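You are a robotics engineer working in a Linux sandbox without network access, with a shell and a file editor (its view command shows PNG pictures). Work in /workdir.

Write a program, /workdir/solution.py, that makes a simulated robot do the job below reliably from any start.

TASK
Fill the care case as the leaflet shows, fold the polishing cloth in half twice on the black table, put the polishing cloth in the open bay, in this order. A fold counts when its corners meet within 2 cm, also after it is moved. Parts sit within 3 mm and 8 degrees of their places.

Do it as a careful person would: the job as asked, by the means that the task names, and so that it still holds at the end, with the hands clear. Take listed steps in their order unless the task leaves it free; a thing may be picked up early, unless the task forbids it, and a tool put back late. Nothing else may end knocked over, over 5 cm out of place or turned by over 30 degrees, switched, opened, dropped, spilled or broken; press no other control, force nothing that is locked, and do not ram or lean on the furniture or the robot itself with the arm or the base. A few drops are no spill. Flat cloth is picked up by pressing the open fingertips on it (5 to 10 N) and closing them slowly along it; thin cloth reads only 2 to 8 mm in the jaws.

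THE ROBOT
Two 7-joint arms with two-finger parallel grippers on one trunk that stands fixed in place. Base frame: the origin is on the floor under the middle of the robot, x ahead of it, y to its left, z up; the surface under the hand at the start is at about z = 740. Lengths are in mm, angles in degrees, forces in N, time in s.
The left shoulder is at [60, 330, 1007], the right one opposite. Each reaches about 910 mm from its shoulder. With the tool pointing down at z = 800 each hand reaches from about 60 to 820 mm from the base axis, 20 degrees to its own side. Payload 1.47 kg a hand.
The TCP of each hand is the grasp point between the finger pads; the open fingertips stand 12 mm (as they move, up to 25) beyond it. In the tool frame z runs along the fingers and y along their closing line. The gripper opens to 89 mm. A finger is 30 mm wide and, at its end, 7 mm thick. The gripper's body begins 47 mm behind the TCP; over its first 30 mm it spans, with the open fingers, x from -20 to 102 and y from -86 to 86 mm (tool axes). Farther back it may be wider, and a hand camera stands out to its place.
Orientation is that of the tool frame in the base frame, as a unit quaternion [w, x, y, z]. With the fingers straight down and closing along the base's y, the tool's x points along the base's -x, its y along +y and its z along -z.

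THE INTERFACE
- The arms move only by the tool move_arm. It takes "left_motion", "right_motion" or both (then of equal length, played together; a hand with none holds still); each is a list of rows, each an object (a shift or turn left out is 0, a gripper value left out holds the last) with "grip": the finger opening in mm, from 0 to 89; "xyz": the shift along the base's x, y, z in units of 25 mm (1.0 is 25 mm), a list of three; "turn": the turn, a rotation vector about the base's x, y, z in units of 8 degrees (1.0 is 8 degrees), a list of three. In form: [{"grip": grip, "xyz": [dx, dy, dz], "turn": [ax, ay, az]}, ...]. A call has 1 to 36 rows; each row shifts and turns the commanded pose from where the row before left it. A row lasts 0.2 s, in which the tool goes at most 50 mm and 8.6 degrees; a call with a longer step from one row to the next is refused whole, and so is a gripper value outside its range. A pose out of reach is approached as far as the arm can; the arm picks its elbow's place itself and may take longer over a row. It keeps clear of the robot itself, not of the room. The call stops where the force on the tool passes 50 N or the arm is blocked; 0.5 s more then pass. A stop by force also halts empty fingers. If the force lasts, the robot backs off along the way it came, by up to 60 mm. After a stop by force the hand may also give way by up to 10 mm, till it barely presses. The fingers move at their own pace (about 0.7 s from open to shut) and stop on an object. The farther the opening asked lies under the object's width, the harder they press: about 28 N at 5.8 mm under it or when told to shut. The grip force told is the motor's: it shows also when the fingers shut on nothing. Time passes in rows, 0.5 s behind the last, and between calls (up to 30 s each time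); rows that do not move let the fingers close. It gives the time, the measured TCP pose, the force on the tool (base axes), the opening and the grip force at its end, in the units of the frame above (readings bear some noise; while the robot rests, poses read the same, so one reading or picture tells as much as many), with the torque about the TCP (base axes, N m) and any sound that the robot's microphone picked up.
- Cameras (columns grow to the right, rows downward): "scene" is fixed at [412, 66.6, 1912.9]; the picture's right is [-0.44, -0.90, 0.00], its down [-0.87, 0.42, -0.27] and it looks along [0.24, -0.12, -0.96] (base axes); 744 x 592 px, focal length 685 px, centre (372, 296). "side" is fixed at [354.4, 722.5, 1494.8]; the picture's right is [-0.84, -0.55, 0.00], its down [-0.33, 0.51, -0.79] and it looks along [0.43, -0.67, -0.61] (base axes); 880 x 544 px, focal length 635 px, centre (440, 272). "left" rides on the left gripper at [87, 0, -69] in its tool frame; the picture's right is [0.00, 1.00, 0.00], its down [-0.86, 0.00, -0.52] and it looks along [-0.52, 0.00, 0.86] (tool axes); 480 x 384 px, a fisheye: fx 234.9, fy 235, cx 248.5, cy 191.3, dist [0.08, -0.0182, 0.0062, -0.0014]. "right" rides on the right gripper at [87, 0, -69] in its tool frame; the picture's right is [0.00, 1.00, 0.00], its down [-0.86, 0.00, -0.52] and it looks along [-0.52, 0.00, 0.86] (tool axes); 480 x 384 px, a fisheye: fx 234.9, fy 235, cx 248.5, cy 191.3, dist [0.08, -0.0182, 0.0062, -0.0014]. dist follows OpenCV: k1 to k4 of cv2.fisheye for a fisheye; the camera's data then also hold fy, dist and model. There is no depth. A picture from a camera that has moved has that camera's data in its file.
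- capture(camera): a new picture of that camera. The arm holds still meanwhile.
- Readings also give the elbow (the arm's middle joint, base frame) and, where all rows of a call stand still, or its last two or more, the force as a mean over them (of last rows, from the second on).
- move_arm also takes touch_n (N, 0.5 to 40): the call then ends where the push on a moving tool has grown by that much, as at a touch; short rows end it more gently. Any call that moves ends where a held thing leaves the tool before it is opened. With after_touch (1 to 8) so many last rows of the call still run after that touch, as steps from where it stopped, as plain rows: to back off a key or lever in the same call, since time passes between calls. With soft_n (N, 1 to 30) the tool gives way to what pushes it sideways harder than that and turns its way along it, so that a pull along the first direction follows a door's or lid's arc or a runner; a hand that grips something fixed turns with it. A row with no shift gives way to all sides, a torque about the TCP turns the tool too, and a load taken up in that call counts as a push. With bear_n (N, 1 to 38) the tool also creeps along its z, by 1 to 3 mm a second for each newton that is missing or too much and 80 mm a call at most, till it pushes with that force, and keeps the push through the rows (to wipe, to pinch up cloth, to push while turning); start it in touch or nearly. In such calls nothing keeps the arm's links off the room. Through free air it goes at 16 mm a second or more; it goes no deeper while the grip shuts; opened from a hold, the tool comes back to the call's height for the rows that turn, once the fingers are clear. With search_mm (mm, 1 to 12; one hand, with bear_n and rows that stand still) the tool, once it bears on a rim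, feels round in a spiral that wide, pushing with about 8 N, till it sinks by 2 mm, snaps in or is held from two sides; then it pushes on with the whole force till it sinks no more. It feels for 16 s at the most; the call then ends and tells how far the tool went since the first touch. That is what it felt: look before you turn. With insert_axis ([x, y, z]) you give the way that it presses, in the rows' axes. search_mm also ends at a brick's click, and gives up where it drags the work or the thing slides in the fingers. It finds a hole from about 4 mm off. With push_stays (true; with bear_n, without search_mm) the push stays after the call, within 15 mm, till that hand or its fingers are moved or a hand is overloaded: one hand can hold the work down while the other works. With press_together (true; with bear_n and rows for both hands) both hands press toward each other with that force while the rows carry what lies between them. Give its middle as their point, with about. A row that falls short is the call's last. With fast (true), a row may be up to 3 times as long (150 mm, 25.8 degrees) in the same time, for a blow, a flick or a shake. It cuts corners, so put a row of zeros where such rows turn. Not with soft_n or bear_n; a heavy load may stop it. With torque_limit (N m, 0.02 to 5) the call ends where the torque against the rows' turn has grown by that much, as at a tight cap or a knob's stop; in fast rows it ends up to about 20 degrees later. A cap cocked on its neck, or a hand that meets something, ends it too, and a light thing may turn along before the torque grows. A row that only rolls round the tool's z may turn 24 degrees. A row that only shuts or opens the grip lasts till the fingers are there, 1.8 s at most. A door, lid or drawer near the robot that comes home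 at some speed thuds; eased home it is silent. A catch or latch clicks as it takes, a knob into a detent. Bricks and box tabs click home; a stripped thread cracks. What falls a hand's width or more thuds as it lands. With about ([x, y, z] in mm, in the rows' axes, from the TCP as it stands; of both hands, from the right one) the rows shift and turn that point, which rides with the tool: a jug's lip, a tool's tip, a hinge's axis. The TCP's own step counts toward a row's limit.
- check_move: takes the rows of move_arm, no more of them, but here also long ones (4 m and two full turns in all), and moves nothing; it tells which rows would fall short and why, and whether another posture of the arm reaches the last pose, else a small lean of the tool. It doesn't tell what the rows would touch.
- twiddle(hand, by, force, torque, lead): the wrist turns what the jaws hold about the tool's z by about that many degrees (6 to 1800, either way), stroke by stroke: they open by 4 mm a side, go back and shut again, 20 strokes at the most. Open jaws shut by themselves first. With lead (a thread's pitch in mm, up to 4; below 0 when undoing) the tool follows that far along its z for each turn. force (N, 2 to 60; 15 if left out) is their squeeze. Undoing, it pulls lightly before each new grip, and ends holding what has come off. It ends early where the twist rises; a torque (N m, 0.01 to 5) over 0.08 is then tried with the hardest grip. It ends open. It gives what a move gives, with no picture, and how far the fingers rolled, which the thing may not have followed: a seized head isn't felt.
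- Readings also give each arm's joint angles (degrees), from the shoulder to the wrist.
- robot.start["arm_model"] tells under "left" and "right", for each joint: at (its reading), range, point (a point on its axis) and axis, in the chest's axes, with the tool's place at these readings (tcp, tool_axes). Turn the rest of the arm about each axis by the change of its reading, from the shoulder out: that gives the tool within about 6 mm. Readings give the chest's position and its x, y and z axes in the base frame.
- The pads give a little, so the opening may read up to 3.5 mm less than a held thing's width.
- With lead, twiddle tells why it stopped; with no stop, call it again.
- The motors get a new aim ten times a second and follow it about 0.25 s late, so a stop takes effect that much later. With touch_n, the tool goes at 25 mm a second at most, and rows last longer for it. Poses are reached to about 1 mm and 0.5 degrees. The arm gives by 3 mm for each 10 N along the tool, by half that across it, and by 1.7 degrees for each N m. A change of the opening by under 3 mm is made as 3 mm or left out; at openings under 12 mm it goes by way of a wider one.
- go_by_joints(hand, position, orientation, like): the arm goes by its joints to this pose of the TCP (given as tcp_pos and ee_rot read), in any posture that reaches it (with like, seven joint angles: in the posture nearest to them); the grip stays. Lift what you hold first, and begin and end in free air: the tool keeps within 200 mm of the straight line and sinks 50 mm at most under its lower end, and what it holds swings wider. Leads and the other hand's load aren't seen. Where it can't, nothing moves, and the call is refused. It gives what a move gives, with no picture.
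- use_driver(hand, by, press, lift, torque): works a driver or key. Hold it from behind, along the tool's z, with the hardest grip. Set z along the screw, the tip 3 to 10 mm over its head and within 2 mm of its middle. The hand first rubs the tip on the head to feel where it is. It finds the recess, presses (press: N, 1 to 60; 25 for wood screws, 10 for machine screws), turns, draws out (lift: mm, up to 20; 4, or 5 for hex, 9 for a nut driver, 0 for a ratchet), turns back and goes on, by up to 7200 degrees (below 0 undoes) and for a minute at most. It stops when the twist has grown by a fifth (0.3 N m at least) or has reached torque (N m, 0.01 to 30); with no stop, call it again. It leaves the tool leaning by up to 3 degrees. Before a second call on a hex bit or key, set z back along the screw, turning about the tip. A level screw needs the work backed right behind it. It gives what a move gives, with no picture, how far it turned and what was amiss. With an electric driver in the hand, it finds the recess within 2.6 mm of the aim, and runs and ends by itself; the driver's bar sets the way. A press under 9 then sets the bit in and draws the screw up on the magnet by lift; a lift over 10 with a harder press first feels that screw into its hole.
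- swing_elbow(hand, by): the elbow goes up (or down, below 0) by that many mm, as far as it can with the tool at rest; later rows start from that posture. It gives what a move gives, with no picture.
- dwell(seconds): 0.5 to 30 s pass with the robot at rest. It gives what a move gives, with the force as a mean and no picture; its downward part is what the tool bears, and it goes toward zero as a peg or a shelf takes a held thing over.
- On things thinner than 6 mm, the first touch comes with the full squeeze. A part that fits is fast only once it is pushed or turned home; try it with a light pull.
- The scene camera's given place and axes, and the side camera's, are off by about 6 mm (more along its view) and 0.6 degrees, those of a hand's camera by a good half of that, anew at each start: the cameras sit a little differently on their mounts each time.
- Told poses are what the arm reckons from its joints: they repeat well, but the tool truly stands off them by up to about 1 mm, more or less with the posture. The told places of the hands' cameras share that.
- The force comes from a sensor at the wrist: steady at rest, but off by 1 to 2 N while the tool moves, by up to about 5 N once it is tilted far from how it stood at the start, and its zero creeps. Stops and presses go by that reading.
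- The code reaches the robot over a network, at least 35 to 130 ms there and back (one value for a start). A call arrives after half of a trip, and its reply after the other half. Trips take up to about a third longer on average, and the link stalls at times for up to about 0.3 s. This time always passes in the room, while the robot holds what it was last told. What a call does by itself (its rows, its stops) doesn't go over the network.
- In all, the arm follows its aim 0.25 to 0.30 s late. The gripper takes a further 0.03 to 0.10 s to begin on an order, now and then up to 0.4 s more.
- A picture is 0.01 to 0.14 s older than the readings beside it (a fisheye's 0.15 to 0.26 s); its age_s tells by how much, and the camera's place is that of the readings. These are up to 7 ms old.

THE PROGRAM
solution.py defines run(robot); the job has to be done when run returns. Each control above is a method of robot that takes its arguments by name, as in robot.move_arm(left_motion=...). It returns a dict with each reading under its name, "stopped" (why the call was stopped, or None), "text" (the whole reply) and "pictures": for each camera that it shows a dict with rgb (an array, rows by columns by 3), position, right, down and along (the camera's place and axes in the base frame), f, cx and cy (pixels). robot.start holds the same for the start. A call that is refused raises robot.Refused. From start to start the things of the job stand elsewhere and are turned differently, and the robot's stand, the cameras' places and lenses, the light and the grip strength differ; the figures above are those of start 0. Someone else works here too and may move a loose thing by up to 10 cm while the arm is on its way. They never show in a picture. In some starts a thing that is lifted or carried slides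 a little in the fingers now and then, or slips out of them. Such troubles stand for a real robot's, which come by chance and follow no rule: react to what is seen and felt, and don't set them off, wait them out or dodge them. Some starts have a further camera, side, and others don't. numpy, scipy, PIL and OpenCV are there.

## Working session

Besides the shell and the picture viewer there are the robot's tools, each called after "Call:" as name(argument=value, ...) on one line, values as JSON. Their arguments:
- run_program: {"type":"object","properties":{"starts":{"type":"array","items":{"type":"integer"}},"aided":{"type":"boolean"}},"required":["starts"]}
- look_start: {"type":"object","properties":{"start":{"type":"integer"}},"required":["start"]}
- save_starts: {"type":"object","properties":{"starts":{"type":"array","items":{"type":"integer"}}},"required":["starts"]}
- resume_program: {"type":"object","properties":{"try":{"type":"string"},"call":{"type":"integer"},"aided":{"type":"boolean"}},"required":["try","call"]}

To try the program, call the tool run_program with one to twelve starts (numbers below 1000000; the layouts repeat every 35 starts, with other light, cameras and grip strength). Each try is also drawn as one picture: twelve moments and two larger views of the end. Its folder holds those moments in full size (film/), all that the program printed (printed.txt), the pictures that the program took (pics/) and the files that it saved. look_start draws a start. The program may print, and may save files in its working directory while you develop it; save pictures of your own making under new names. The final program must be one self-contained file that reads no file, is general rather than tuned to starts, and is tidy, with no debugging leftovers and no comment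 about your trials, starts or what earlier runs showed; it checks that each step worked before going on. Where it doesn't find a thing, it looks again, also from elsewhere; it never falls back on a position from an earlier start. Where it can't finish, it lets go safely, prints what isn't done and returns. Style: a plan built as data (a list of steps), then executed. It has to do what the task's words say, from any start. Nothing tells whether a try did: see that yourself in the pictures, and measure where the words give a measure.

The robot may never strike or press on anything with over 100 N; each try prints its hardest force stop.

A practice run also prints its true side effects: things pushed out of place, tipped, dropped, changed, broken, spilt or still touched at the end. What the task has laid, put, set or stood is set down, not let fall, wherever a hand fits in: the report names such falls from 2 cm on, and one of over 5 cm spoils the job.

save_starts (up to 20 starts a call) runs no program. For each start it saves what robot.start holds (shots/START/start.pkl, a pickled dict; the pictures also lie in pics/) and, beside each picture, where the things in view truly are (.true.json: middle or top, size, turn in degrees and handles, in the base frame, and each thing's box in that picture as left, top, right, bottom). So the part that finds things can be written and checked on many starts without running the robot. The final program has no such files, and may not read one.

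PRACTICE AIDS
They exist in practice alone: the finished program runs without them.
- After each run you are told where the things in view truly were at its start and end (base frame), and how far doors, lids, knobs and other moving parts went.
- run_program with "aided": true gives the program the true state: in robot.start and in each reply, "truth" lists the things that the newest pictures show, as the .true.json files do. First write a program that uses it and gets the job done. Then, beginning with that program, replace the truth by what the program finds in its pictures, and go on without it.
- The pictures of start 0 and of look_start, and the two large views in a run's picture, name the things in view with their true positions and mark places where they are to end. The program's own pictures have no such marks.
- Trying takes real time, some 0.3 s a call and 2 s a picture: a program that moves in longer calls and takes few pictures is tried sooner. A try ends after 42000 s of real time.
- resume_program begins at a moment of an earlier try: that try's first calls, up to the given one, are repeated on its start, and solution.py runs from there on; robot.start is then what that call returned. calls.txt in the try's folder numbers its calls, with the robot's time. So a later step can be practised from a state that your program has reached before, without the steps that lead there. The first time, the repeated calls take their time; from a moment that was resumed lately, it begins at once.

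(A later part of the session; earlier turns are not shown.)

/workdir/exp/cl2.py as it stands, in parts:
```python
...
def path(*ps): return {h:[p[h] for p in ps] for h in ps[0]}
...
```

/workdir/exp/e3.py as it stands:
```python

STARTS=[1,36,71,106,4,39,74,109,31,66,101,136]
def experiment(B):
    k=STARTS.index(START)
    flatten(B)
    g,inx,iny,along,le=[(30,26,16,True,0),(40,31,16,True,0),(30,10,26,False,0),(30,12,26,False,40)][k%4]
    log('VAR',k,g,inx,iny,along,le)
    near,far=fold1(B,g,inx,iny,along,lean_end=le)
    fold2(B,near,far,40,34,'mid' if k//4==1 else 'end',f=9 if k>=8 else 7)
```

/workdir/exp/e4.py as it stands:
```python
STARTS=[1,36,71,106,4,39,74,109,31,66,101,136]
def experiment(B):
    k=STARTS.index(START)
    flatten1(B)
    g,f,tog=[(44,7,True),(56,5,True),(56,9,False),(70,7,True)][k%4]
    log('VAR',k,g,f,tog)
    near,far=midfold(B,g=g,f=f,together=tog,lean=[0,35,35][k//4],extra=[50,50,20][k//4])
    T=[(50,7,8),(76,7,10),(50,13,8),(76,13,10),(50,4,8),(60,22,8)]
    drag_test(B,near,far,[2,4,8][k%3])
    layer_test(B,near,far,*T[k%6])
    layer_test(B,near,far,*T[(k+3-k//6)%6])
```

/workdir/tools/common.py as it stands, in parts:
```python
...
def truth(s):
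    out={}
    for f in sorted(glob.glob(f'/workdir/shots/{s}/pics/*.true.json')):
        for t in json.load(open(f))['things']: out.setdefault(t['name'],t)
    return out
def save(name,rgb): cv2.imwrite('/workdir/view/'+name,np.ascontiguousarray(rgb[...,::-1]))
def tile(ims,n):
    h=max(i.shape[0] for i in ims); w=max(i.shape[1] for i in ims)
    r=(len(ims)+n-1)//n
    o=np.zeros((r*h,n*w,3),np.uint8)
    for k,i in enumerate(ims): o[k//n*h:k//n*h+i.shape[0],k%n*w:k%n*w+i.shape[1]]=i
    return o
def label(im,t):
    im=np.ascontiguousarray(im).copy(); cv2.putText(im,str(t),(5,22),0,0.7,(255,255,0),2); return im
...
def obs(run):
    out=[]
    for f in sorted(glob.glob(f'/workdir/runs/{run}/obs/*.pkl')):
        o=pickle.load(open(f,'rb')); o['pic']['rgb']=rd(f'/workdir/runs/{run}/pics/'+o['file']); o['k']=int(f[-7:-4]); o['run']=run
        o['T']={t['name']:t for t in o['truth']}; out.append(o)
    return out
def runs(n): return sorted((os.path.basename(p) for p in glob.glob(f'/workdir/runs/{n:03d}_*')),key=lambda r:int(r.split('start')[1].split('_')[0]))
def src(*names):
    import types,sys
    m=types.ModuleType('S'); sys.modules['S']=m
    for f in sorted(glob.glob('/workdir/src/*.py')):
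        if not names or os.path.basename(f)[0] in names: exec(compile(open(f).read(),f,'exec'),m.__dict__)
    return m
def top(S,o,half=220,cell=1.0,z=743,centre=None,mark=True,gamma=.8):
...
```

```bash
cd /workdir && cat exp/cl5.py exp/cl6.py exp/e8.py && cat tools/common.py tools/show.py tools/sum.sh tools/t_corner.py
```

```text
def go_home(B,hs=HANDS):
    B.move({h:[over(B,h,B.aim[h],max(900-B.aim[h].pos[2],1)),home(h)] for h in hs},speed=240)
def slide(B,h,P,Q,g=89,f=4,n=None):
    B.move({h:[over(B,h,P,70),P.raised(14)]},grip=g,speed=240)
    B.move({h:P.raised(5)},speed=50,pressing=True)
    n=n or int(max(norm(Q.pos-P.pos)/12,abs(Q.yaw-P.yaw)/5,2))
    ps=[P.toward(Q,t) for t in np.linspace(0,1,n+1)]
    B.send({h:[{}]*4+[B._row(a,b,None) for a,b in itertools.pairwise(ps)]+[{}]},bear_n=f)
    B.aim[h]=B.measured(h,Q.yaw)
    B.move({h:over(B,h,B.aim[h],60)},speed=150)
def turn_cloth(B,near,far,X,Y):
    c=B.corners()[:,:2]; L=(c[near['left']]+c[far['left']])/2; R=(c[near['right']]+c[far['right']])/2
    v=unit(L-R); u=-across(v); m=(L+R)/2-u*76
    P=pinch_pose(B,'left',m,v,89,0)
    Q=Pose.by_tip(at([X,Y],741),-90,gap=89)
    slide(B,'left',P,Q)
    go_home(B,['left']); B.look('scene','turned')
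    log('TURNED',spread(B),B.cl())
def lay2(B,tips,yaws,d,hang,start,drop,lean,tag):
    def both(s,z,l=0): return {h:leaned(B,h,at(tips[h]+d*(s+start),740+z),yaws[h],-d*l) for h in tips}
    B.move(path(both(-start,hang+25),both(-25,hang+30)),speed=120,rest=3); B.look('side','hang'+tag)
    log('HANG',[B.gap(h) for h in tips],r0(740+hang+30-B.corners()[:,2]),spread(B))
    B.move(path(both(0,hang),both(80,55,lean/2),both(135,20,lean),both(drop,14,lean)),speed=120)
    B.set_grip(list(tips),[26])
    B.move(path(both(drop+25,16,lean),both(drop+45,45,lean),both(drop+45,90,0)),speed=120)
    go_home(B,list(tips)); B.look('scene','fold'+tag)
def fold_2b(B,near,far,g,f,lean=35,half=62,mid=74):
    c=B.corners()[:,:2]; L=(c[near['left']]+c[far['left']])/2; R=(c[near['right']]+c[far['right']])/2
    u=unit(L-R)*np.sign((L-R)[0]); v=across(u); p=(L+R)/2
    p=p+v*mid*np.sign((np.array(B.T('polishing cloth')['centre'][:2])-p)@v)
    Ps={h:pinch_pose(B,h,p+SIDE[h]*v*half,u,g,SIDE[h]*80) for h in HANDS}
    B.move({h:[over(B,h,P,70),P.raised(25)] for h,P in Ps.items()},grip=g,speed=240)
    for h in HANDS: B.look(h,'hover2')
    press_close(B,Ps,g,f); e=B.corners()[:,:2]
    log('PINCH2',g,f,[B.gap(h) for h in HANDS],r0([(e[k]-p)@u for k in (near['left'],far['left'],near['right'],far['right'])]))
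    x0=B.T('black table')['top'][0]-355
    lay2(B,{h:Ps[h].tip(g)[:2] for h in HANDS},{h:Ps[h].yaw for h in HANDS},-u,125,p[0]-max(x0+230,570),160,lean,'2')
    log('FOLD2',spread(B),B.cl(),B.T('polishing cloth')['top_z'])
def grip_rows(gs):
    return [{'grip':float(b),'xyz':[0,0,(tip_length(b)-tip_length(a))/25]} for a,b in itertools.pairwise(gs)]
def carry2(B,h,q,cd,g,f,by,fo=6,tag='3',drag=None):
    P=pinch_pose(B,h,q,cd,g,0)
    B.move({h:[over(B,h,P,70),P.raised(25)]},grip=g,speed=240); B.look(h,'hover'+tag)
    B.move({h:P.raised(8)},speed=50,pressing=True)
    B.send({h:[{}]*5+grip_rows(np.linspace(g,0,13))+[{},{}]},bear_n=f); B.aim[h]=B.measured(h)
    Z=Pose.by_tip(P.tip(g),P.yaw,P.lean)
    B.move({h:[Z.raised(25),Z.raised(110)]},speed=100,rest=2); B.look('side','hang'+tag)
    log('HELD',g,f,B.gap(h),r0(B.corners()[:,2]-850),spread(B))
    Z=Z.shifted(at(by,0))
    if drag is None: B.move({h:[Z.raised(110),Z.raised(8)]},speed=100,pressing=True)
    else: B.move({h:[Z.shifted(at(-drag*1.2,110)),Z.shifted(at(-drag*1.2,70)),Z.shifted(at(-drag*.2,14)),Z.raised(8)]},speed=100,pressing=True)
    B.look('side','down'+tag)
    B.send({h:[{}]*5+grip_rows(np.linspace(6,g,15))+[{}]},bear_n=fo); B.aim[h]=B.measured(h)
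    B.move({h:over(B,h,B.aim[h],60)},speed=150)
    go_home(B,[h]); B.look('scene','fold'+tag)
    log('CARRY',spread(B),B.cl(),B.T('polishing cloth')['top_z'])
def place(B):
    tb=B.T('black table')['top']; c=B.T('care case')
    ym=c['centre'][1]+abs(np.sin(np.radians(c['yaw'])))*108+abs(np.cos(np.radians(c['yaw'])))*166
    return tb[0]-355, max(ym+190,30)
def unpinch(B,hs,g,f=5):
    B.send({h:[{}]*4+grip_rows(np.linspace(6,g,8))+[{}] for h in hs},bear_n=f)
    for h in hs: B.aim[h]=B.measured(h)
def lay2(B,tips,yaws,d,hang,start,drop,lean,tag):
    def both(s,z,l=0): return {h:leaned(B,h,at(tips[h]+d*(s+start),740+z),yaws[h],-d*l) for h in tips}
    B.move(path(both(-start,hang+25),both(-15,hang+25)),speed=120,rest=2)
    log('HANG',[B.gap(h) for h in tips],r0(740+hang+25-B.corners()[:,2]),spread(B))
    B.move(path(both(0,hang),both(80,55,lean/2),both(125,20,lean),both(drop,12,lean)),speed=120)
    B.set_grip(list(tips),[26])
    B.move(path(both(drop+18,22,lean),both(drop+48,24,lean),both(drop+55,80,0)),speed=120)
    go_home(B,list(tips)); B.look('scene','fold'+tag)
def fold_1(B,g,f,lean):
    near,far=order(B); c=B.corners()[:,:2]
    v=unit(c[near['left']]-c[near['right']]); u=-across(v)
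    L=max(norm(c[far[h]]-c[near[h]]) for h in HANDS); L=315 if norm(c[near['left']]-c[near['right']])<304 else 295
    Ps={h:pinch_pose(B,h,c[near[h]]+unit(c[far[h]]-c[near[h]])*(L/2)-SIDE[h]*v*16,u,g,SIDE[h]*80) for h in HANDS}
    B.move({h:[over(B,h,P,70),P.raised(25)] for h,P in Ps.items()},grip=g,speed=240)
    for h in HANDS: B.look(h,'hover1')
    press_close(B,Ps,g,f)
    e=B.corners()[:,:2]
    log('PINCH1',g,f,[(B.gap(h),r0([(Ps[h].pos[:2]-e[near[h]])@u,(e[far[h]]-Ps[h].pos[:2])@u])) for h in HANDS])
    x0=B.T('black table')['top'][0]-355
    lay2(B,{h:Ps[h].tip(g)[:2] for h in HANDS},{h:Ps[h].yaw for h in HANDS},-u,135,(Ps['left'].pos[0]+Ps['right'].pos[0])/2-max(x0+230,560),165,lean,'1')
    e=B.corners()
    log('FOLD1',[r0(e[far[h]]-e[near[h]]) for h in HANDS],B.T('polishing cloth')['top_z'])
    return near,far
def press_close(B,Ps,g,f,n=10):
    B.move({h:P.raised(3) for h,P in Ps.items()},speed=50,pressing=True,grip=g)
    B.send({h:[{}]*5+grip_rows(np.linspace(g,0,n+1))+[{},{}] for h in Ps},bear_n=f)
    try: B.move({h:P.raised(20) for h,P in Ps.items()},speed=50,rest=2)
    except Trouble as e: log('LIFT',e)
def survey(B,h,xy,tag,z=1000):
    yaw=B.outward(h,xy)
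    B.move({h:B.reaching(h,at(np.asarray(xy[:2])+heading(yaw)*20,z),yaw)},speed=240,grip=89); B.look(h,tag)
def to_bay(B,cd,g,f):
    h='right'; m=sq_centre(B); bay=B.T('open bay')
    P=pinch_pose(B,h,m,cd,g,0)
    B.move({h:[over(B,h,P,70),P.raised(25)]},grip=g,speed=240)
    B.move({h:P.raised(8)},speed=50,pressing=True)
    B.send({h:[{}]*5+grip_rows(np.linspace(g,0,13))+[{},{}]},bear_n=f); B.aim[h]=B.measured(h)
    Z=Pose.by_tip(P.tip(g),P.yaw,P.lean)
    B.move({h:[Z.raised(25),Z.raised(150)]},speed=100,rest=2); B.look('side','hang4')
    log('HELD',g,f,B.gap(h),r0(B.corners()[:,2]-890),spread(B))
    yaw=P.yaw+wrap(bay['yaw']-P.yaw,90)
    Q=B.reaching(h,bay['top'],yaw)
    B.move({h:[B.reaching(h,Q.tip()+[0,0,150],yaw),Q.raised(60),Q.raised(8)]},speed=120,pressing=True)
    B.send({h:[{}]*5+grip_rows(np.linspace(6,g,15))+[{}]},bear_n=6); B.aim[h]=B.measured(h)
    B.move({h:over(B,h,B.aim[h],120)},speed=150); B.look(h,'bay')
    go_home(B,[h]); B.look('side','bay')
    log('BAY',spread(B),B.cl(),B.T('polishing cloth')['top_z'])
def sq_centre(B): return np.array(B.T('polishing cloth')['centre'][:2])
STARTS=[1,4,22,6,8,13,16,5,7,12,17,29]
def experiment(B):
    k=STARTS.index(START); lean=[0,15][k%2]
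    B.move({h:home(h) for h in HANDS},speed=240); B.look('scene')
    B.verbose=False; clear_parts(B,380); B.verbose=True
    survey(B,'left',sq_centre(B),'heap')
    corner_pinch(B,'left',2,0)
    c=B.corners()
    B.move({'left':B.reaching('left',at(c[3][:2]+[150,170],820),B.aim['left'].yaw+45)})
    survey(B,'right',c[3],'second',900)
    corner_pinch(B,'right',3,-20)
    hang_lay(B,1); flat(B)
    survey(B,'left',sq_centre(B),'laid')
    for i in range(2):
        smooth_far(B)
        if B.T('polishing cloth')['lies_open']>=.99: break
    go_home(B); B.look('scene','smooth')
    log('VAR',lean)
    near,far=fold_1(B,76,10,lean)
    x0,Y=place(B)
    survey(B,'left',sq_centre(B),'fold1',940)
    turn_cloth(B,near,far,max(x0+175,480),Y-40)
    fold_2b(B,near,far,78,10,lean)
    survey(B,'left',sq_centre(B),'fold2',900)
    cds=[heading(90),heading(0)]
    f=[10,10,16][k%3]
    carry2(B,'left',sq_centre(B),cds[k//2%2],88,f,[20,0])
    to_bay(B,cds[1-k//2%2],88,f)
import pickle, json, glob, os, numpy as np, cv2
def load(s): return pickle.load(open(f'/workdir/shots/{s}/start.pkl','rb'))
def truth(s):
    out={}
    for f in sorted(glob.glob(f'/workdir/shots/{s}/pics/*.true.json')):
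        for t in json.load(open(f))['things']: out.setdefault(t['name'],t)
    return out
def save(name,rgb): cv2.imwrite('/workdir/view/'+name,np.ascontiguousarray(rgb[...,::-1]))
def tile(ims,n):
    h=max(i.shape[0] for i in ims); w=max(i.shape[1] for i in ims)
    r=(len(ims)+n-1)//n
    o=np.zeros((r*h,n*w,3),np.uint8)
    for k,i in enumerate(ims): o[k//n*h:k//n*h+i.shape[0],k%n*w:k%n*w+i.shape[1]]=i
    return o
def label(im,t):
    im=np.ascontiguousarray(im).copy(); cv2.putText(im,str(t),(5,22),0,0.7,(255,255,0),2); return im
def pics(run,pat='*'):
    return sorted(f for f in glob.glob(f'/workdir/runs/{run}/pics/{pat}.png'))
def rd(f): return cv2.imread(f)[...,::-1].copy()
def pic(f):
    p=json.load(open(f[:-4]+'.json')); p['rgb']=rd(f); return p
def zoom(im,k): return cv2.resize(im,None,fx=k,fy=k,interpolation=cv2.INTER_CUBIC if k>1 else cv2.INTER_AREA)
def nm(f): return os.path.basename(f)[:-4]
def obs(run):
    out=[]
    for f in sorted(glob.glob(f'/workdir/runs/{run}/obs/*.pkl')):
        o=pickle.load(open(f,'rb')); o['pic']['rgb']=rd(f'/workdir/runs/{run}/pics/'+o['file']); o['k']=int(f[-7:-4]); o['run']=run
        o['T']={t['name']:t for t in o['truth']}; out.append(o)
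    return out
def runs(n): return sorted((os.path.basename(p) for p in glob.glob(f'/workdir/runs/{n:03d}_*')),key=lambda r:int(r.split('start')[1].split('_')[0]))
def src(*names):
    import types,sys
    m=types.ModuleType('S'); sys.modules['S']=m
    for f in sorted(glob.glob('/workdir/src/*.py')):
        if not names or os.path.basename(f)[0] in names: exec(compile(open(f).read(),f,'exec'),m.__dict__)
    return m
def top(S,o,half=220,cell=1.0,z=743,centre=None,mark=True,gamma=.8):
    v=S.View(o['pic']); c=o['T'].get('polishing cloth')
    if o.get('mount') is not None: v=v.remounted(o['mount'])
    g=S.Grid(centre if centre is not None else c['centre'],half,cell)
    im=v.sample(S.at(g.xy,z)); im=((im/255.)**gamma*255).astype(np.uint8)
    if mark and c:
        for i,p in enumerate(c['own_corners']):
            u=g.pixel(v.on_level(v.project(p),z)).astype(int); cv2.circle(im,tuple(u.tolist()),4,(0,255,255),1); cv2.putText(im,str(i),tuple((u+5).tolist()),0,.4,(0,255,255))
    return label(im,f"{o['run'].split('start')[1]}:{o['k']} {o['tag']}")
import sys; sys.path.insert(0,'/workdir/tools')
from common import *
S=src('a')
def cropc(o,half=190,size=400):
    v=S.View(o['pic']); im=o['pic']['rgb']
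    if o['cam'] in('left','right'): im=im[:, 48:432]; return label(cv2.resize(im,(size,size)),f"{o['k']} {o['tag']}")
    c=np.array(o['T']['polishing cloth']['centre']); p=v.project(c); k=v.focal[0]/np.linalg.norm(c-v.pos)*half
    M=np.array([[size/2/k,0,size/2-p[0]*size/2/k],[0,size/2/k,size/2-p[1]*size/2/k]])
    return label(((cv2.warpAffine(im,M,(size,size),flags=cv2.INTER_CUBIC)/255.)**.8*255).astype(np.uint8),f"{o['run'].split('start')[1]}:{o['k']} {o['tag']}")
if __name__=='__main__':
    n=int(sys.argv[1]); sel=sys.argv[2:] ; ims=[]
    for r in runs(n):
        for o in obs(r):
            if not sel or o['tag'] in sel or o['cam']+':'+o['tag'] in sel: ims.append(cropc(o,size=int(os.environ.get('SZ',400)),half=int(os.environ.get('HALF',190))))
    save('a.png',tile(ims,int(os.environ.get('N',3))))
#!/bin/bash
# sum.sh RUN [pattern] : capitalised log lines per start
P='^[A-Z]{3}|Trouble|Error|^clear|^  after'; [ -n "$2" ] && P="$2"
for d in $(ls -d /workdir/runs/$(printf %03d $1)_* | sort -t t -k3 -n); do echo "== ${d##*start}"; grep -hE "$P" $d/log.txt | grep -v "^STRETCH\|^SIDES\|raise" | cut -c1-${W:-130}; done
import sys; sys.path.insert(0,'/workdir/tools')
from common import *
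S=src('a','c'); A=np.array
rows=[]; ims=[]
for n in map(int,sys.argv[1].split(',')):
  for r in runs(n):
    for o in obs(r):
        if o['cam']=='side' or not (o['cam']+':'+o['tag'] in sys.argv[2:]): continue
        c=o['T']['polishing cloth']; tb=o['T']['black table']['top']
        if c['lies_open']>.85: continue
        v=S.View(o['pic']); 
        if o.get('mount') is not None: v=v.remounted(o['mount'])
        room=S.Room(tb[0]-355,tb[1]-645,tb[1]+645); ol,whole=S.find_cloth(v,room)
        if ol is None: continue
        S.DEBUG.clear(); C=S.cloth_corners(v,ol); tc=v.on_level(v.project(c['own_corners']),743)[:,:2]
        im=top(S,o,210,1.3); g=S.Grid(c['centre'],210,1.3)
        for p,an,ru,bl,un,sc in S.DEBUG: rows.append([np.linalg.norm(tc-p,axis=1).min(),an,*sorted(ru),bl,un,sc])
        for k in C:
            if k.score>.02: u=g.pixel(k.xy).astype(int); cv2.putText(im,f'{k.score*100:.0f}',tuple((u+g.pixel(k.xy+k.out*14)-g.pixel(k.xy)+[-8,4]).astype(int).tolist()),0,.5,(90,255,90),1)
        ims.append(im)
R=A(rows); ok=R[:,0]<14
for lo,hi in ((0,.02),(.02,.05),(.05,.1),(.1,.2),(.2,.4),(.4,.6),(.6,1.1)): k=(R[:,-1]>=lo)&(R[:,-1]<hi); print(lo,k.sum(),ok[k].sum())
np.set_printoptions(precision=2,suppress=True,linewidth=170)
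print(np.percentile(R[ok],[10,30,50,70,90],axis=0)); print(np.percentile(R[~ok],[10,30,50,70,90],axis=0)); np.save('/tmp/corner.npy',R)
save('a.png',tile(ims[:int(os.environ.get('M',24))],6))
```

View /workdir/view/a.png

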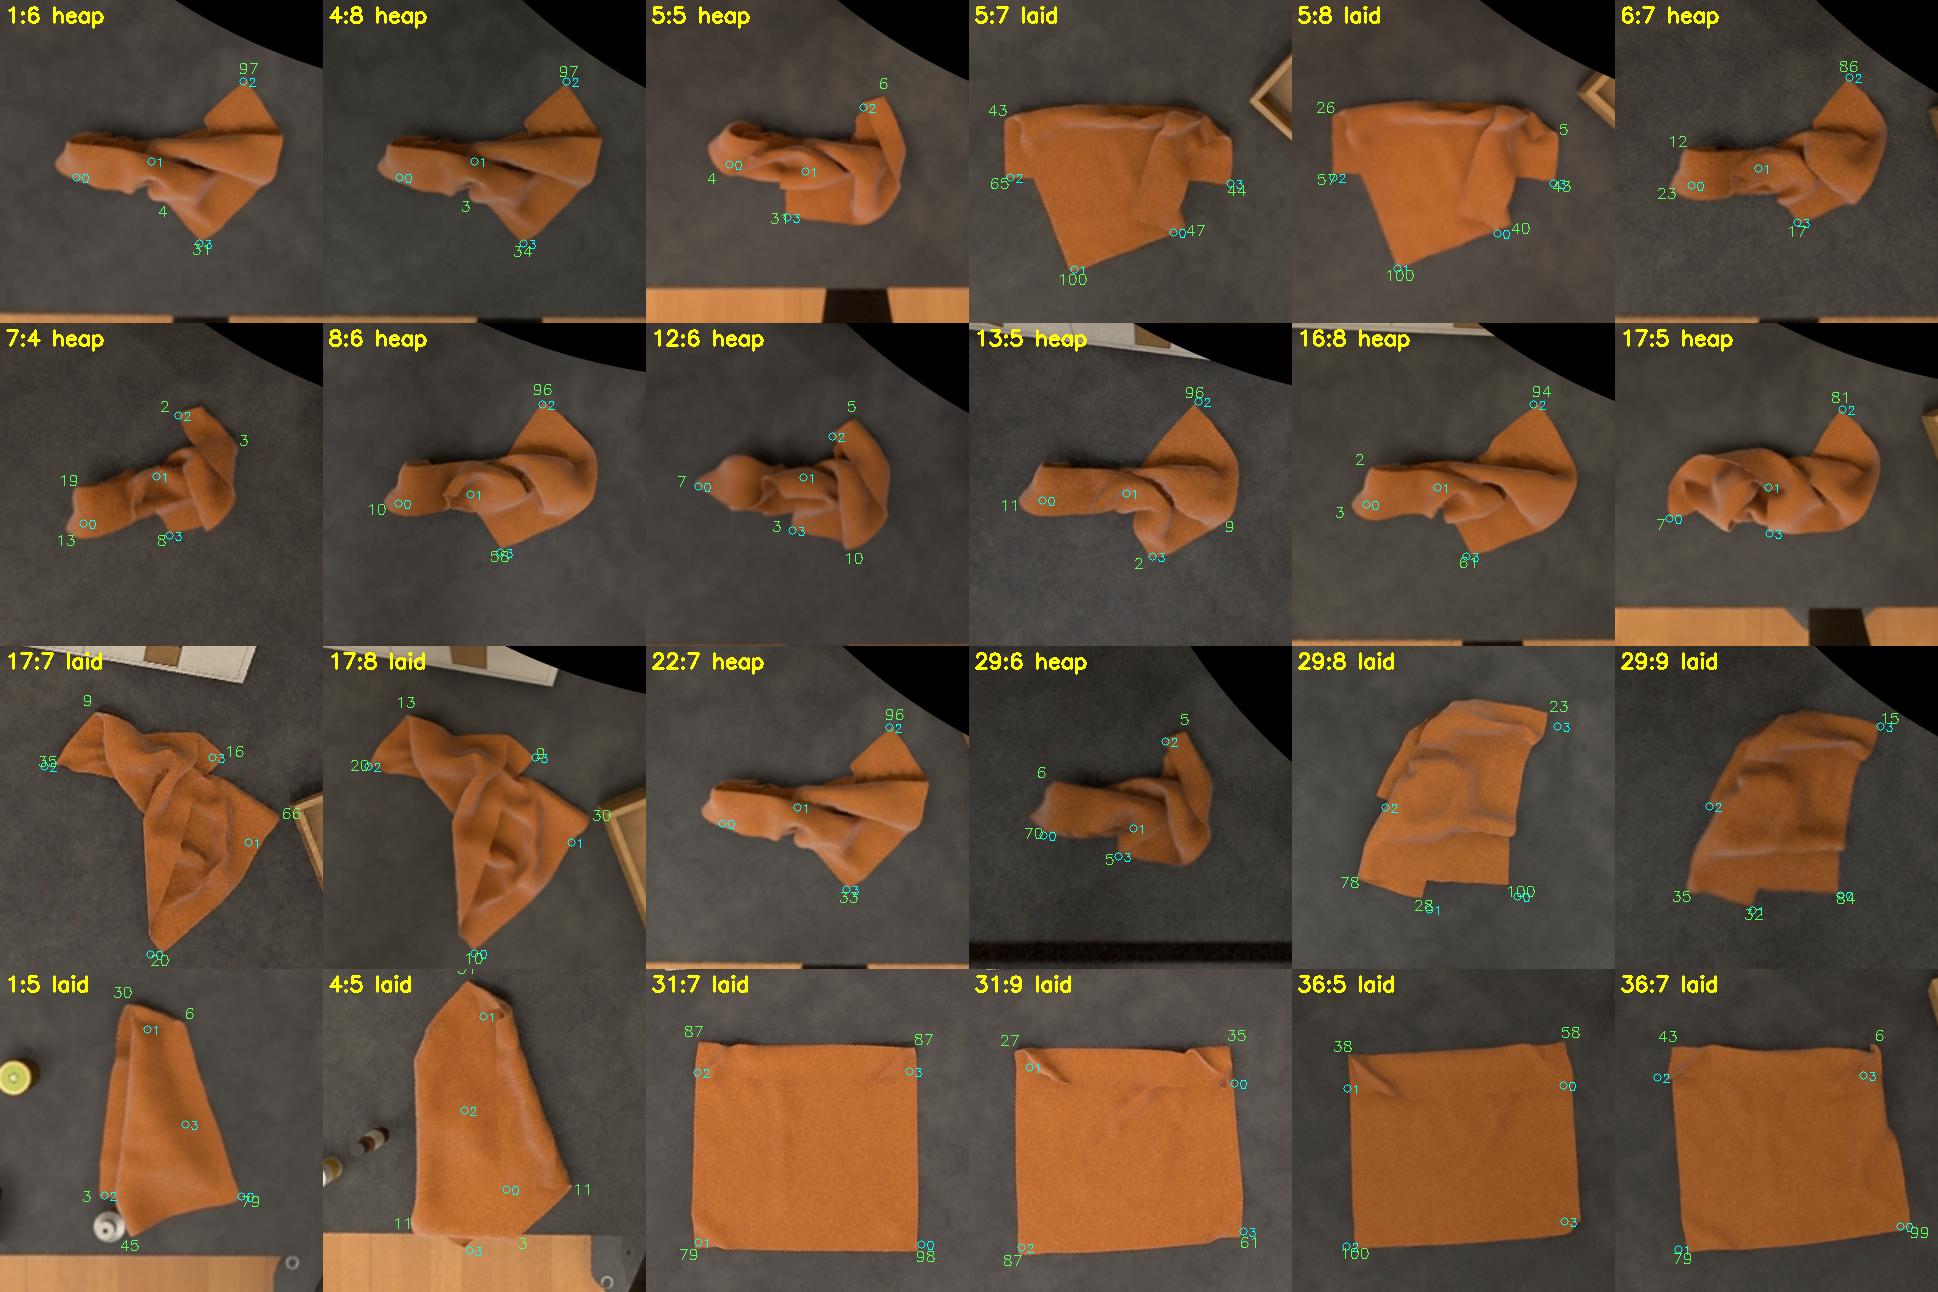

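```bash
cd /workdir && python3 -c "
import sys; sys.path.insert(0,'tools')
from common import *
t=truth(0)
for k,v in t.items(): print(k,v)
"; tail -30 runs/014_start4/log.txt | cut -c1-330; ls runs/014_start4
```

```text
care case {'name': 'care case', 'centre': [758.0, -396.0, 760.0], 'size': [216.0, 332.0, 40.0], 'yaw': 158.0, 'tilt': 0, 'foot_top_z': [740.0, 780.0], 'box': [-8, 204, 113, 305]}
groove wash bottle {'name': 'groove wash bottle', 'centre': [469.0, 211.0, 789.0], 'size': [34.0, 34.0, 98.0], 'yaw': 116.0, 'tilt': 0, 'foot_top_z': [740.0, 838.0], 'box': [289, 127, 325, 172]}
stylus drops vial {'name': 'stylus drops vial', 'centre': [594.0, 289.0, 770.0], 'size': [22.0, 22.0, 60.0], 'yaw': -48.0, 'tilt': 0, 'foot_top_z': [740.0, 800.0], 'box': [328, 198, 350, 227]}
bubble level {'name': 'bubble level', 'centre': [817.0, 415.0, 756.0], 'size': [42.0, 42.0, 32.0], 'yaw': 175.0, 'tilt': 0, 'foot_top_z': [740.0, 772.0]}
singles adapter {'name': 'singles adapter', 'centre': [726.0, 257.0, 759.0], 'size': [38.0, 38.0, 38.0], 'yaw': -72.0, 'tilt': 0, 'foot_top_z': [740.0, 778.0], 'box': [298, 247, 319, 270]}
tip putty pot {'name': 'tip putty pot', 'centre': [594.0, 40.0, 760.0], 'size': [28.0, 28.0, 40.0], 'yaw': -169.0, 'tilt': 0, 'foot_top_z': [740.0, 780.0], 'box': [186, 199, 206, 225]}
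groove brush {'name': 'groove brush', 'centre': [570.0, 207.0, 759.0], 'size': [80.0, 26.0, 38.0], 'yaw': 5.0, 'tilt': 0, 'foot_top_z': [740.0, 778.0], 'box': [285, 173, 303, 223]}
polishing cloth {'name': 'polishing cloth', 'centre': [684.0, 67.0, 761.0], 'corners': [[824.0, 16.0, 746.0], [621.0, 167.0, 766.0], [610.0, 63.0, 743.0], [750.0, -39.0, 752.0]], 'top_z': 798.0, 'own_corners': [[615.0, 151.0, 741.0], [677.0, 60.0, 741.0], [824.0, 16.0, 746.0], [610.0, 63.0, 743.0]], 'lies_open': 0.24, 'box': [169, 211, 269, 285]}
black table {'name': 'black table', 'top': [800.0, -70.0, 740.0], 'size': [1290.0, 710.0], 'yaw': -90.0}
open bay {'name': 'open bay', 'top': [781.0, -339.0, 748.0], 'size': [200.0, 194.0], 'yaw': 158.0}
FOLD2 [7, 6, 25, 12, 13, 19] [[532, -72, 741], [536, -77, 743], [538, -83, 744], [525, -62, 741]] 0.26 769.0
  [203.0 r1172] survey l [467.1,-28.1,924.9] y-41 l0 F[0.0,-0.2,-0.1] g88.3 J[89,26,-56,103,24,64,-16] stops so far: 1, the hardest at 58 N [[532, -72, 741], [536, -77, 743], [538, -83, 744], [525, -62, 741]] 0.26
  pic 21 left fold2
  [205.5 r1178] carry2 l [453.9,-13.7,777.9] y-0 l0 F[0.0,-0.4,-0.1] g88.3 J[90,40,-53,114,44,48,12] stops so far: 1, the hardest at 58 N [[532, -72, 741], [536, -77, 743], [538, -83, 744], [525, -62, 741]] 0.26
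  pic 22 left hover3
  [206.7 r1187] carry2 l [454.2,-13.3,761.3] y-0 l0 F[0.3,-0.8,0.3] g88.8 J[88,42,-51,114,45,47,11] stops so far: 1, the hardest at 58 N [[532, -72, 741], [536, -77, 743], [538, -83, 744], [525, -62, 741]] 0.26
  [212.9 r1302] carry2 l [456.9,-14.1,768.8] y0 l1 F[0.8,0.8,10.1] g5.2 J[88,41,-51,114,44,46,12] stops so far: 1, the hardest at 58 N [[531, -60, 743], [532, -65, 745], [530, -71, 750], [526, -49, 741]] 0.16
  [215.5 r1356] carry2 l [450.9,-13.5,869.1] y0 l1 F[0.1,-0.4,-0.3] g5.2 J[96,31,-62,111,32,58,19] stops so far: 1, the hardest at 58 N [[524, -22, 796], [526, -28, 796], [528, -30, 795], [512, -16, 798]] 0.11
  pic 23 side hang3
HELD 88 10 5.2 [-54, -54, -55, -52] [6, 3, 21, 14, 9, 19]
  [218.1 r1399] carry2 l [475.4,-14.9,776.9] y-0 l0 F[-0.2,0.0,7.0] g5.2 J[85,42,-50,110,43,49,12] stops so far: 1, the hardest at 58 N [[546, -27, 741], [547, -37, 741], [552, -52, 741], [531, -25, 741]] 0.14
  pic 24 side down3
  [228.5 r1507] carry2 l [474.0,-14.5,756.0] y0 l0 F[-0.3,0.2,4.2] g88.3 J[83,44,-48,110,44,47,11] stops so far: 1, the hardest at 58 N [[545, -27, 741], [547, -36, 741], [556, -80, 741], [530, -24, 741]] 0.22
  [229.9 r1516] carry2 l [474.4,-13.7,815.3] y0 l0 F[0.3,-0.2,-0.2] g88.1 J[86,37,-53,109,37,53,15] stops so far: 1, the hardest at 58 N [[545, -27, 741], [547, -36, 741], [555, -78, 741], [530, -24, 741]] 0.22
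  [233.3 r1522] go_home l [399.7,450.5,958.6] y20 l0 F[0.3,0.0,-0.2] g88.1 J[124,25,-147,139,15,63,-13] stops so far: 1, the hardest at 58 N [[545, -27, 741], [547, -36, 741], [555, -78, 741], [530, -24, 741]] 0.22
  pic 25 scene fold3
CARRY [9, 43, 60, 15, 52, 21] [[545, -27, 741], [547, -36, 741], [555, -78, 741], [530, -24, 741]] 0.22 776.0
  [236.7 r1533] to_bay r [473.6,-10.1,778.0] y-90 l0 F[0.2,-0.1,0.2] g88.3 J[173,-37,-132,114,-39,46,154] stops so far: 1, the hardest at 58 N [[545, -27, 741], [548, -37, 741], [555, -78, 741], [530, -24, 741]] 0.23
  [238.3 r1547] to_bay r [473.5,-10.1,760.9] y-90 l0 F[0.6,-0.5,0.8] g86.0 J[174,-39,-134,114,-41,45,155] stops so far: 1, the hardest at 58 N [[543, -27, 742], [548, -44, 741], [550, -82, 741], [527, -29, 741]] 0.23
  [243.9 r1615] to_bay r [475.2,-8.7,771.0] y-90 l0 F[0.0,-1.4,10.2] g8.4 J[174,-39,-132,113,-40,46,155] stops so far: 1, the hardest at 58 N [[521, -24, 741], [529, -41, 742], [540, -55, 747], [506, -27, 741]] 0.15
  [247.0 r1661] to_bay r [471.2,-10.9,909.8] y-90 l0 F[0.5,-0.3,-0.1] g6.0 J[163,-25,-118,110,-25,61,145] stops so far: 1, the hardest at 58 N [[489, -44, 835], [505, -58, 841], [511, -66, 844], [477, -31, 840]] 0.12
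  pic 26 side hang4
HELD 88 10 6.0 [-55, -49, -47, -50] [22, 10, 48, 18, 31, 39]
  [253.2 r1742] to_bay r [604.9,-448.0,782.8] y-126 l0 F[-1.2,-1.1,7.1] g6.0 J[133,-38,-140,106,-32,47,135] stops so far: 1, the hardest at 58 N [[624, -493, 749], [623, -523, 750], [628, -526, 752], [607, -466, 748]] 0.14
  [258.8 r1808] to_bay r [603.6,-446.3,765.3] y-126 l0 F[0.4,0.4,4.3] g88.3 J[133,-40,-141,106,-34,45,136] stops so far: 1, the hardest at 58 N [[650, -510, 749], [629, -543, 750], [625, -546, 750], [632, -483, 748]] 0.23
  [260.6 r1816] to_bay r [602.7,-446.9,882.9] y-126 l0 F[0.4,0.2,0.0] g86.0 J[128,-29,-133,103,-24,58,130] stops so far: 1, the hardest at 58 N [[649, -512, 749], [629, -544, 749], [626, -546, 750], [632, -483, 749]] 0.23
  pic 27 right bay
  [264.6 r1824] go_home r [400.2,-449.7,960.1] y-20 l0 F[0.2,-0.3,0.0] g86.0 J[114,28,-139,138,20,65,-17] stops so far: 1, the hardest at 58 N [[649, -512, 749], [629, -544, 749], [626, -546, 750], [632, -483, 749]] 0.23
  pic 28 side bay
BAY [38, 4, 63, 34, 41, 61] [[649, -512, 749], [629, -544, 749], [626, -546, 750], [632, -483, 749]] 0.23 781.0
calls.txt
film
film.png
log.txt
obs
pics
printed.txt
solution.py
```

```bash
cd /workdir && cat > /tmp/v.py <<'E'
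import sys; sys.path.insert(0,'/workdir/tools')
from common import *
S=src('a')
ims=[]
for r in runs(14):
    for o in obs(r):
        if o['cam']+':'+o['tag'] in('left:laid','right:second'): ims.append(top(S,o,210,1.4))
save('a.png',tile(ims,6))
E
python3 /tmp/v.py; grep -h "hang_lay\|unpinch\|STRETCH\|LAID\|do_pinch" runs/014_start4/log.txt | cut -c1-330
```

```text
  [65.3 r184] do_pinch l [580.7,-77.8,774.8] y44 l0 F[0.1,0.0,0.1] g36.4 J[37,50,2,74,-2,55,83] stops so far: 1, the hardest at 58 N [[479, 116, 741], [499, 19, 741], [604, -102, 741], [392, -45, 741]] 0.3
  [66.7 r192] do_pinch l [580.9,-77.8,766.7] y44 l0 F[0.2,0.2,0.9] g36.4 J[37,51,2,74,-2,55,83] stops so far: 1, the hardest at 58 N stopped in row 3 (left hand): the force on the tool changed by as much as was asked; the commanded pose now lies on the row's line, a [[479, 116, 741], [499, 19, 741], [604, -102, 741], [392, -45, 
  [74.0 r243] do_pinch l [582.2,-78.4,766.5] y44 l0 F[-0.1,0.8,6.2] g2.8 J[37,51,2,74,-2,54,83] stops so far: 1, the hardest at 58 N [[479, 116, 741], [499, 18, 741], [594, -90, 741], [392, -45, 741]] 0.3
  [75.4 r253] do_pinch l [580.9,-77.0,786.4] y44 l0 F[-0.1,0.3,-0.2] g2.8 J[37,50,2,74,-2,57,83] stops so far: 1, the hardest at 58 N [[479, 116, 741], [499, 18, 741], [588, -80, 746], [392, -45, 741]] 0.3
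  [82.5 r312] do_pinch r [524.6,-38.3,772.6] y6 l0 F[0.5,-0.1,0.5] g36.0 J[33,30,-1,110,1,40,25] stops so far: 1, the hardest at 58 N [[477, 116, 741], [509, 45, 741], [548, 127, 803], [529, -71, 741]] 0.24
  [83.8 r324] do_pinch r [525.1,-37.5,766.1] y7 l0 F[0.9,-0.2,0.9] g36.0 J[33,31,-1,110,1,39,25] stops so far: 1, the hardest at 58 N stopped in row 3 (right hand): the force on the tool changed by as much as was asked; the commanded pose now lies on the row's line,  [[476, 116, 741], [509, 45, 741], [548, 127, 803], [530, -70, 
  [91.0 r412] do_pinch r [526.1,-37.4,766.2] y7 l0 F[0.8,0.5,6.0] g3.2 J[33,31,-1,110,0,39,25] stops so far: 1, the hardest at 58 N [[476, 116, 741], [509, 45, 741], [547, 127, 803], [529, -53, 741]] 0.24
  [92.5 r429] do_pinch r [524.5,-38.4,786.7] y7 l0 F[0.0,-0.3,-0.1] g2.8 J[33,29,-1,109,1,42,25] stops so far: 1, the hardest at 58 N [[477, 116, 741], [509, 45, 741], [548, 127, 803], [531, -48, 746]] 0.25
  [95.1 r455] hang_lay l [355.4,124.6,1083.9] y95 l0 F[0.2,0.0,-0.5] g2.8 J[37,-23,-2,121,-1,82,131] r [354.6,-64.8,1084.5] y13 l0 F[0.6,-0.1,-0.1] g2.8 J[37,-16,4,114,1,82,28] stops so far: 1, the hardest at 58 N [[314, -122, 817], [324, 129, 792], [359, 128, 1043], [363, -74, 1044]] 0.18
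  [97.6 r477] hang_lay l [354.7,159.1,1084.5] y95 l0 F[0.1,-1.4,-0.1] g2.8 J[37,-27,-5,123,-2,83,128] r [354.4,-100.5,1084.5] y13 l0 F[0.2,1.3,-0.3] g2.8 J[35,-20,2,118,1,82,25] stops so far: 1, the hardest at 58 N stopped in row 9 (left hand): the force on the tool changed by as much as was asked; the commanded pose now lies on
STRETCH 256.6 {'left': np.float64(95.16271922446634), 'right': np.float64(12.65073326912605)}
  [101.6 r512] hang_lay l [570.3,143.6,769.6] y95 l0 F[-0.1,0.1,0.0] g2.8 J[28,30,-8,112,7,38,111] r [571.0,-82.6,771.8] y13 l0 F[1.3,0.1,2.1] g2.8 J[26,33,-1,105,0,41,13] stops so far: 1, the hardest at 58 N [[324, -143, 741], [321, 150, 743], [583, 150, 742], [582, -99, 741]] 0.89
  [102.9 r524] hang_lay l [590.3,157.9,770.0] y95 l0 F[0.4,0.0,0.3] g2.8 J[26,32,-8,108,7,40,108] r [589.8,-98.1,770.1] y13 l0 F[0.4,0.1,0.5] g2.8 J[24,35,-1,102,1,42,11] stops so far: 1, the hardest at 58 N [[330, -147, 741], [323, 147, 743], [606, 162, 741], [600, -115, 741]] 0.92
  [106.1 r547] unpinch l [591.8,158.2,766.0] y96 l0 F[-0.1,0.8,3.9] g40.0 J[26,33,-8,107,7,40,108] r [590.2,-97.5,765.9] y13 l0 F[0.3,-0.5,3.9] g39.6 J[24,36,-1,102,1,42,10] stops so far: 1, the hardest at 58 N [[332, -148, 741], [323, 147, 743], [622, 163, 740], [604, -114, 741]] 0.92
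  [108.7 r555] hang_lay l [397.9,449.9,958.0] y20 l0 F[0.0,-0.2,0.1] g40.0 J[8,-23,-25,139,-11,63,9] r [399.5,-451.1,958.3] y-20 l0 F[0.6,-0.3,-0.3] g39.6 J[2,-22,-19,139,-8,62,8] stops so far: 1, the hardest at 58 N [[332, -147, 741], [323, 147, 743], [622, 164, 742], [626, -123, 741]] 0.96
LAID [[332, -147, 741], [323, 147, 743], [622, 164, 742], [626, -123, 741]] 0.96
```

View /workdir/view/a.png

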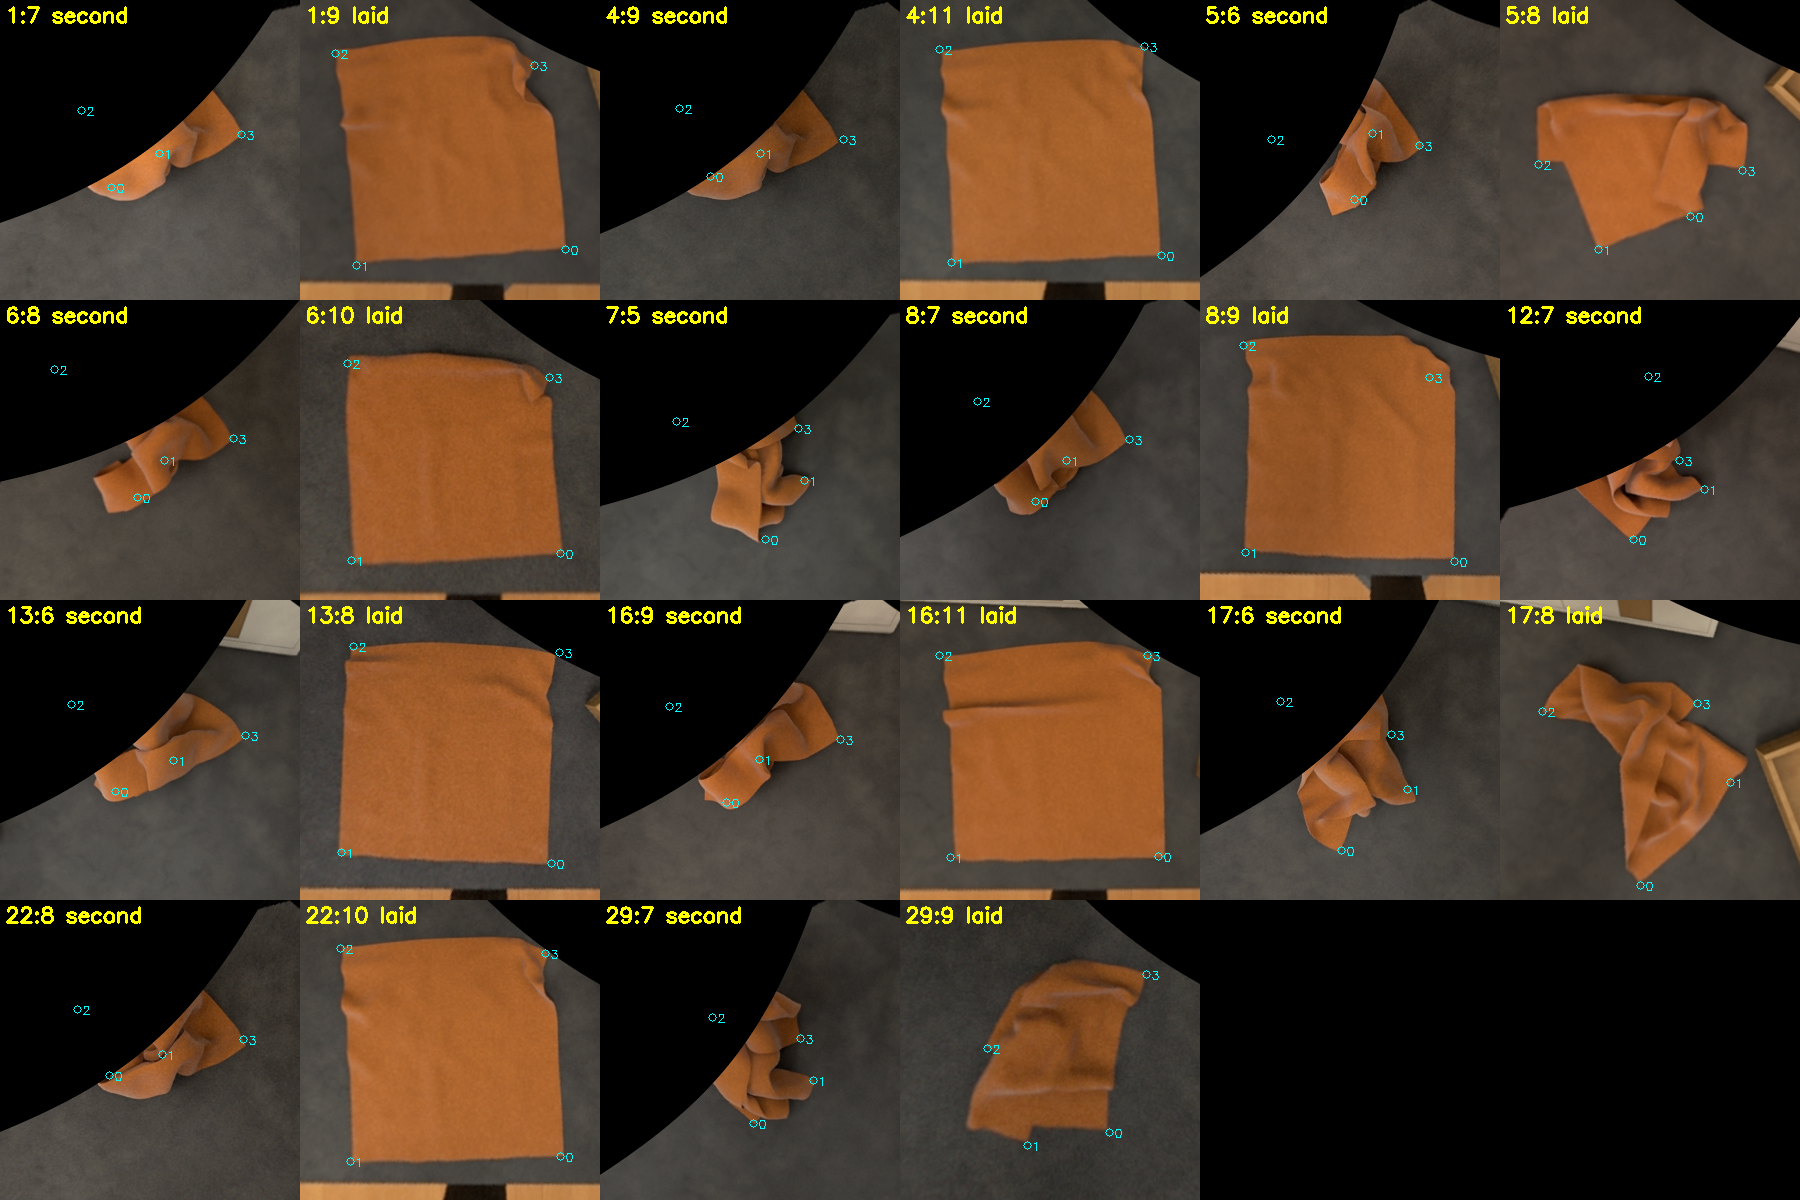

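```bash
cd /workdir && cat tools/t_case.py; grep -n "case" exp/e5.py exp/e4.py exp/e3.py exp/e2.py exp/e1.py | head -20; grep -n "def experiment" -A40 runs/005_start0/solution.py | head -70
```

```text
import sys; sys.path.insert(0,'/workdir/tools')
from common import *
import time
S=src('a','c'); A=np.array
PK=[(A([x,y]),A([r,r]),True) for x,y,r in [[-70,130,17.6],[0,130,21.6],[70,130,19.6],[-79.8,66.2,11.6],[78,66.2,14.5]]]+[(A([0,66.2]),A([40.6,13.6]),False)]
np.set_printoptions(precision=2,suppress=True,linewidth=170)
for run in ('005_start0','005_start15','005_start9','005_start28'):
    O=[o for o in obs(run) if o['tag']=='case']; c=O[0]['T']['care case']; tb=O[0]['T']['black table']['top']
    room=S.Room(tb[0]-355,tb[1]-645,tb[1]+645); V=[S.View(o['pic']) for o in O]
    C=[S.slide_to_insert(v,S.Frame(A(c['centre'][:2])+[25,-20],c['yaw']+2)) for v in V]; print(run,[f and ((f.xy-c['centre'][:2]).round().tolist(),0) for f in C],[(round(o['now']['right_tcp_pos'][2])) for o in O])
    f0=[f for f in C if f][0]; t=time.time()
    for sel in ([0,1,2,3,4],[0,1,2],[0,2,3],[1,2,4]):
        f,m,q=S.fit_case([V[i] for i in sel],f0,PK,True); print('  ',sel,f.xy-c['centre'][:2],round(S.wrap(f.yaw-c['yaw']),2),m,round(q,2))
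    f,m,q=S.fit_case(V,f0,PK,True)
    print('  single',[((g.xy-f.xy).round(1).tolist(),round(q,2).item()) for g,_,q in (S.fit_case([v.remounted(m)],f,PK) for v in V)],time.time()-t)
exp/e2.py:19:    c=np.array(B.T('care case')['centre']); yaw=B.T('care case')['yaw']; ins=c[:2]+heading(yaw+90)*90
exp/e2.py:23:        B.move({h:B.reaching(h,at(ins+heading(y)*back,z),y)},speed=400,rest=1); B.look(h,'case')
403:def experiment(B):
404-    B.move({h:home(h) for h in HANDS},speed=500); B.look('scene')
405-    if START in (0,15,9,28):
406-        B.verbose=False
407-        survey(B); B.move({h:home(h) for h in HANDS},speed=500)
408-        if START==0: gripper_pics(B)
409-        return
410-    tb=B.T('black table')['top']
411-    clear_parts(B)
412-    corner_pinch(B,'left',2,0)
413-    c=B.corners()
414-    B.move({'left':B.reaching('left',at(c[3][:2]+[90,190],830),70)})
415-    corner_pinch(B,'right',3,-20)
416-    X=min(tb[0]-180,560); Y=tb[1]+110
417-    def both(x,z,w): return {h:B.reaching(h,[x,Y+SIDE[h]*w/2,z],SIDE[h]*(90 if START%2 else 30)) for h in HANDS}
418-    B.move({h:B.aim[h].raised(60) for h in HANDS})
419-    B.move(both(X,1080,190)); B.look('side')
420-    for w in range(200,330,8):
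421-        B.move(both(X,1080,w),speed=60,rest=2)
422-        if abs(B.force('left')[1])+abs(B.force('right')[1])>3: break
423-    B.look('side');B.look('scene')
424-    w-=8
425-    a=[both(tb[0]-30,1060,w),both(tb[0]-60,1000,w),both(tb[0]-335,760,w)]
426-    B.move({h:[p[h] for p in a] for h in HANDS},speed=150); B.look('side')
427-    B.set_grip(HANDS,[35])
428-    B.move({h:[B.aim[h].raised(50),home(h)] for h in HANDS}); B.look('scene','end'); B.look('side')
```

```bash
cd /workdir && cat > /tmp/v.py <<'E'
import sys; sys.path.insert(0,'/workdir/tools')
from common import *
ims=[]
for o in obs('005_start0'):
    if o['cam'] in('left','right'): ims.append(label(o['pic']['rgb'],f"{o['k']} {o['cam']} {o['tag'][:14]}"))
print(len(ims))
save('a.png',tile(ims[:12],4))
E
python3 /tmp/v.py
```

```text
21
```

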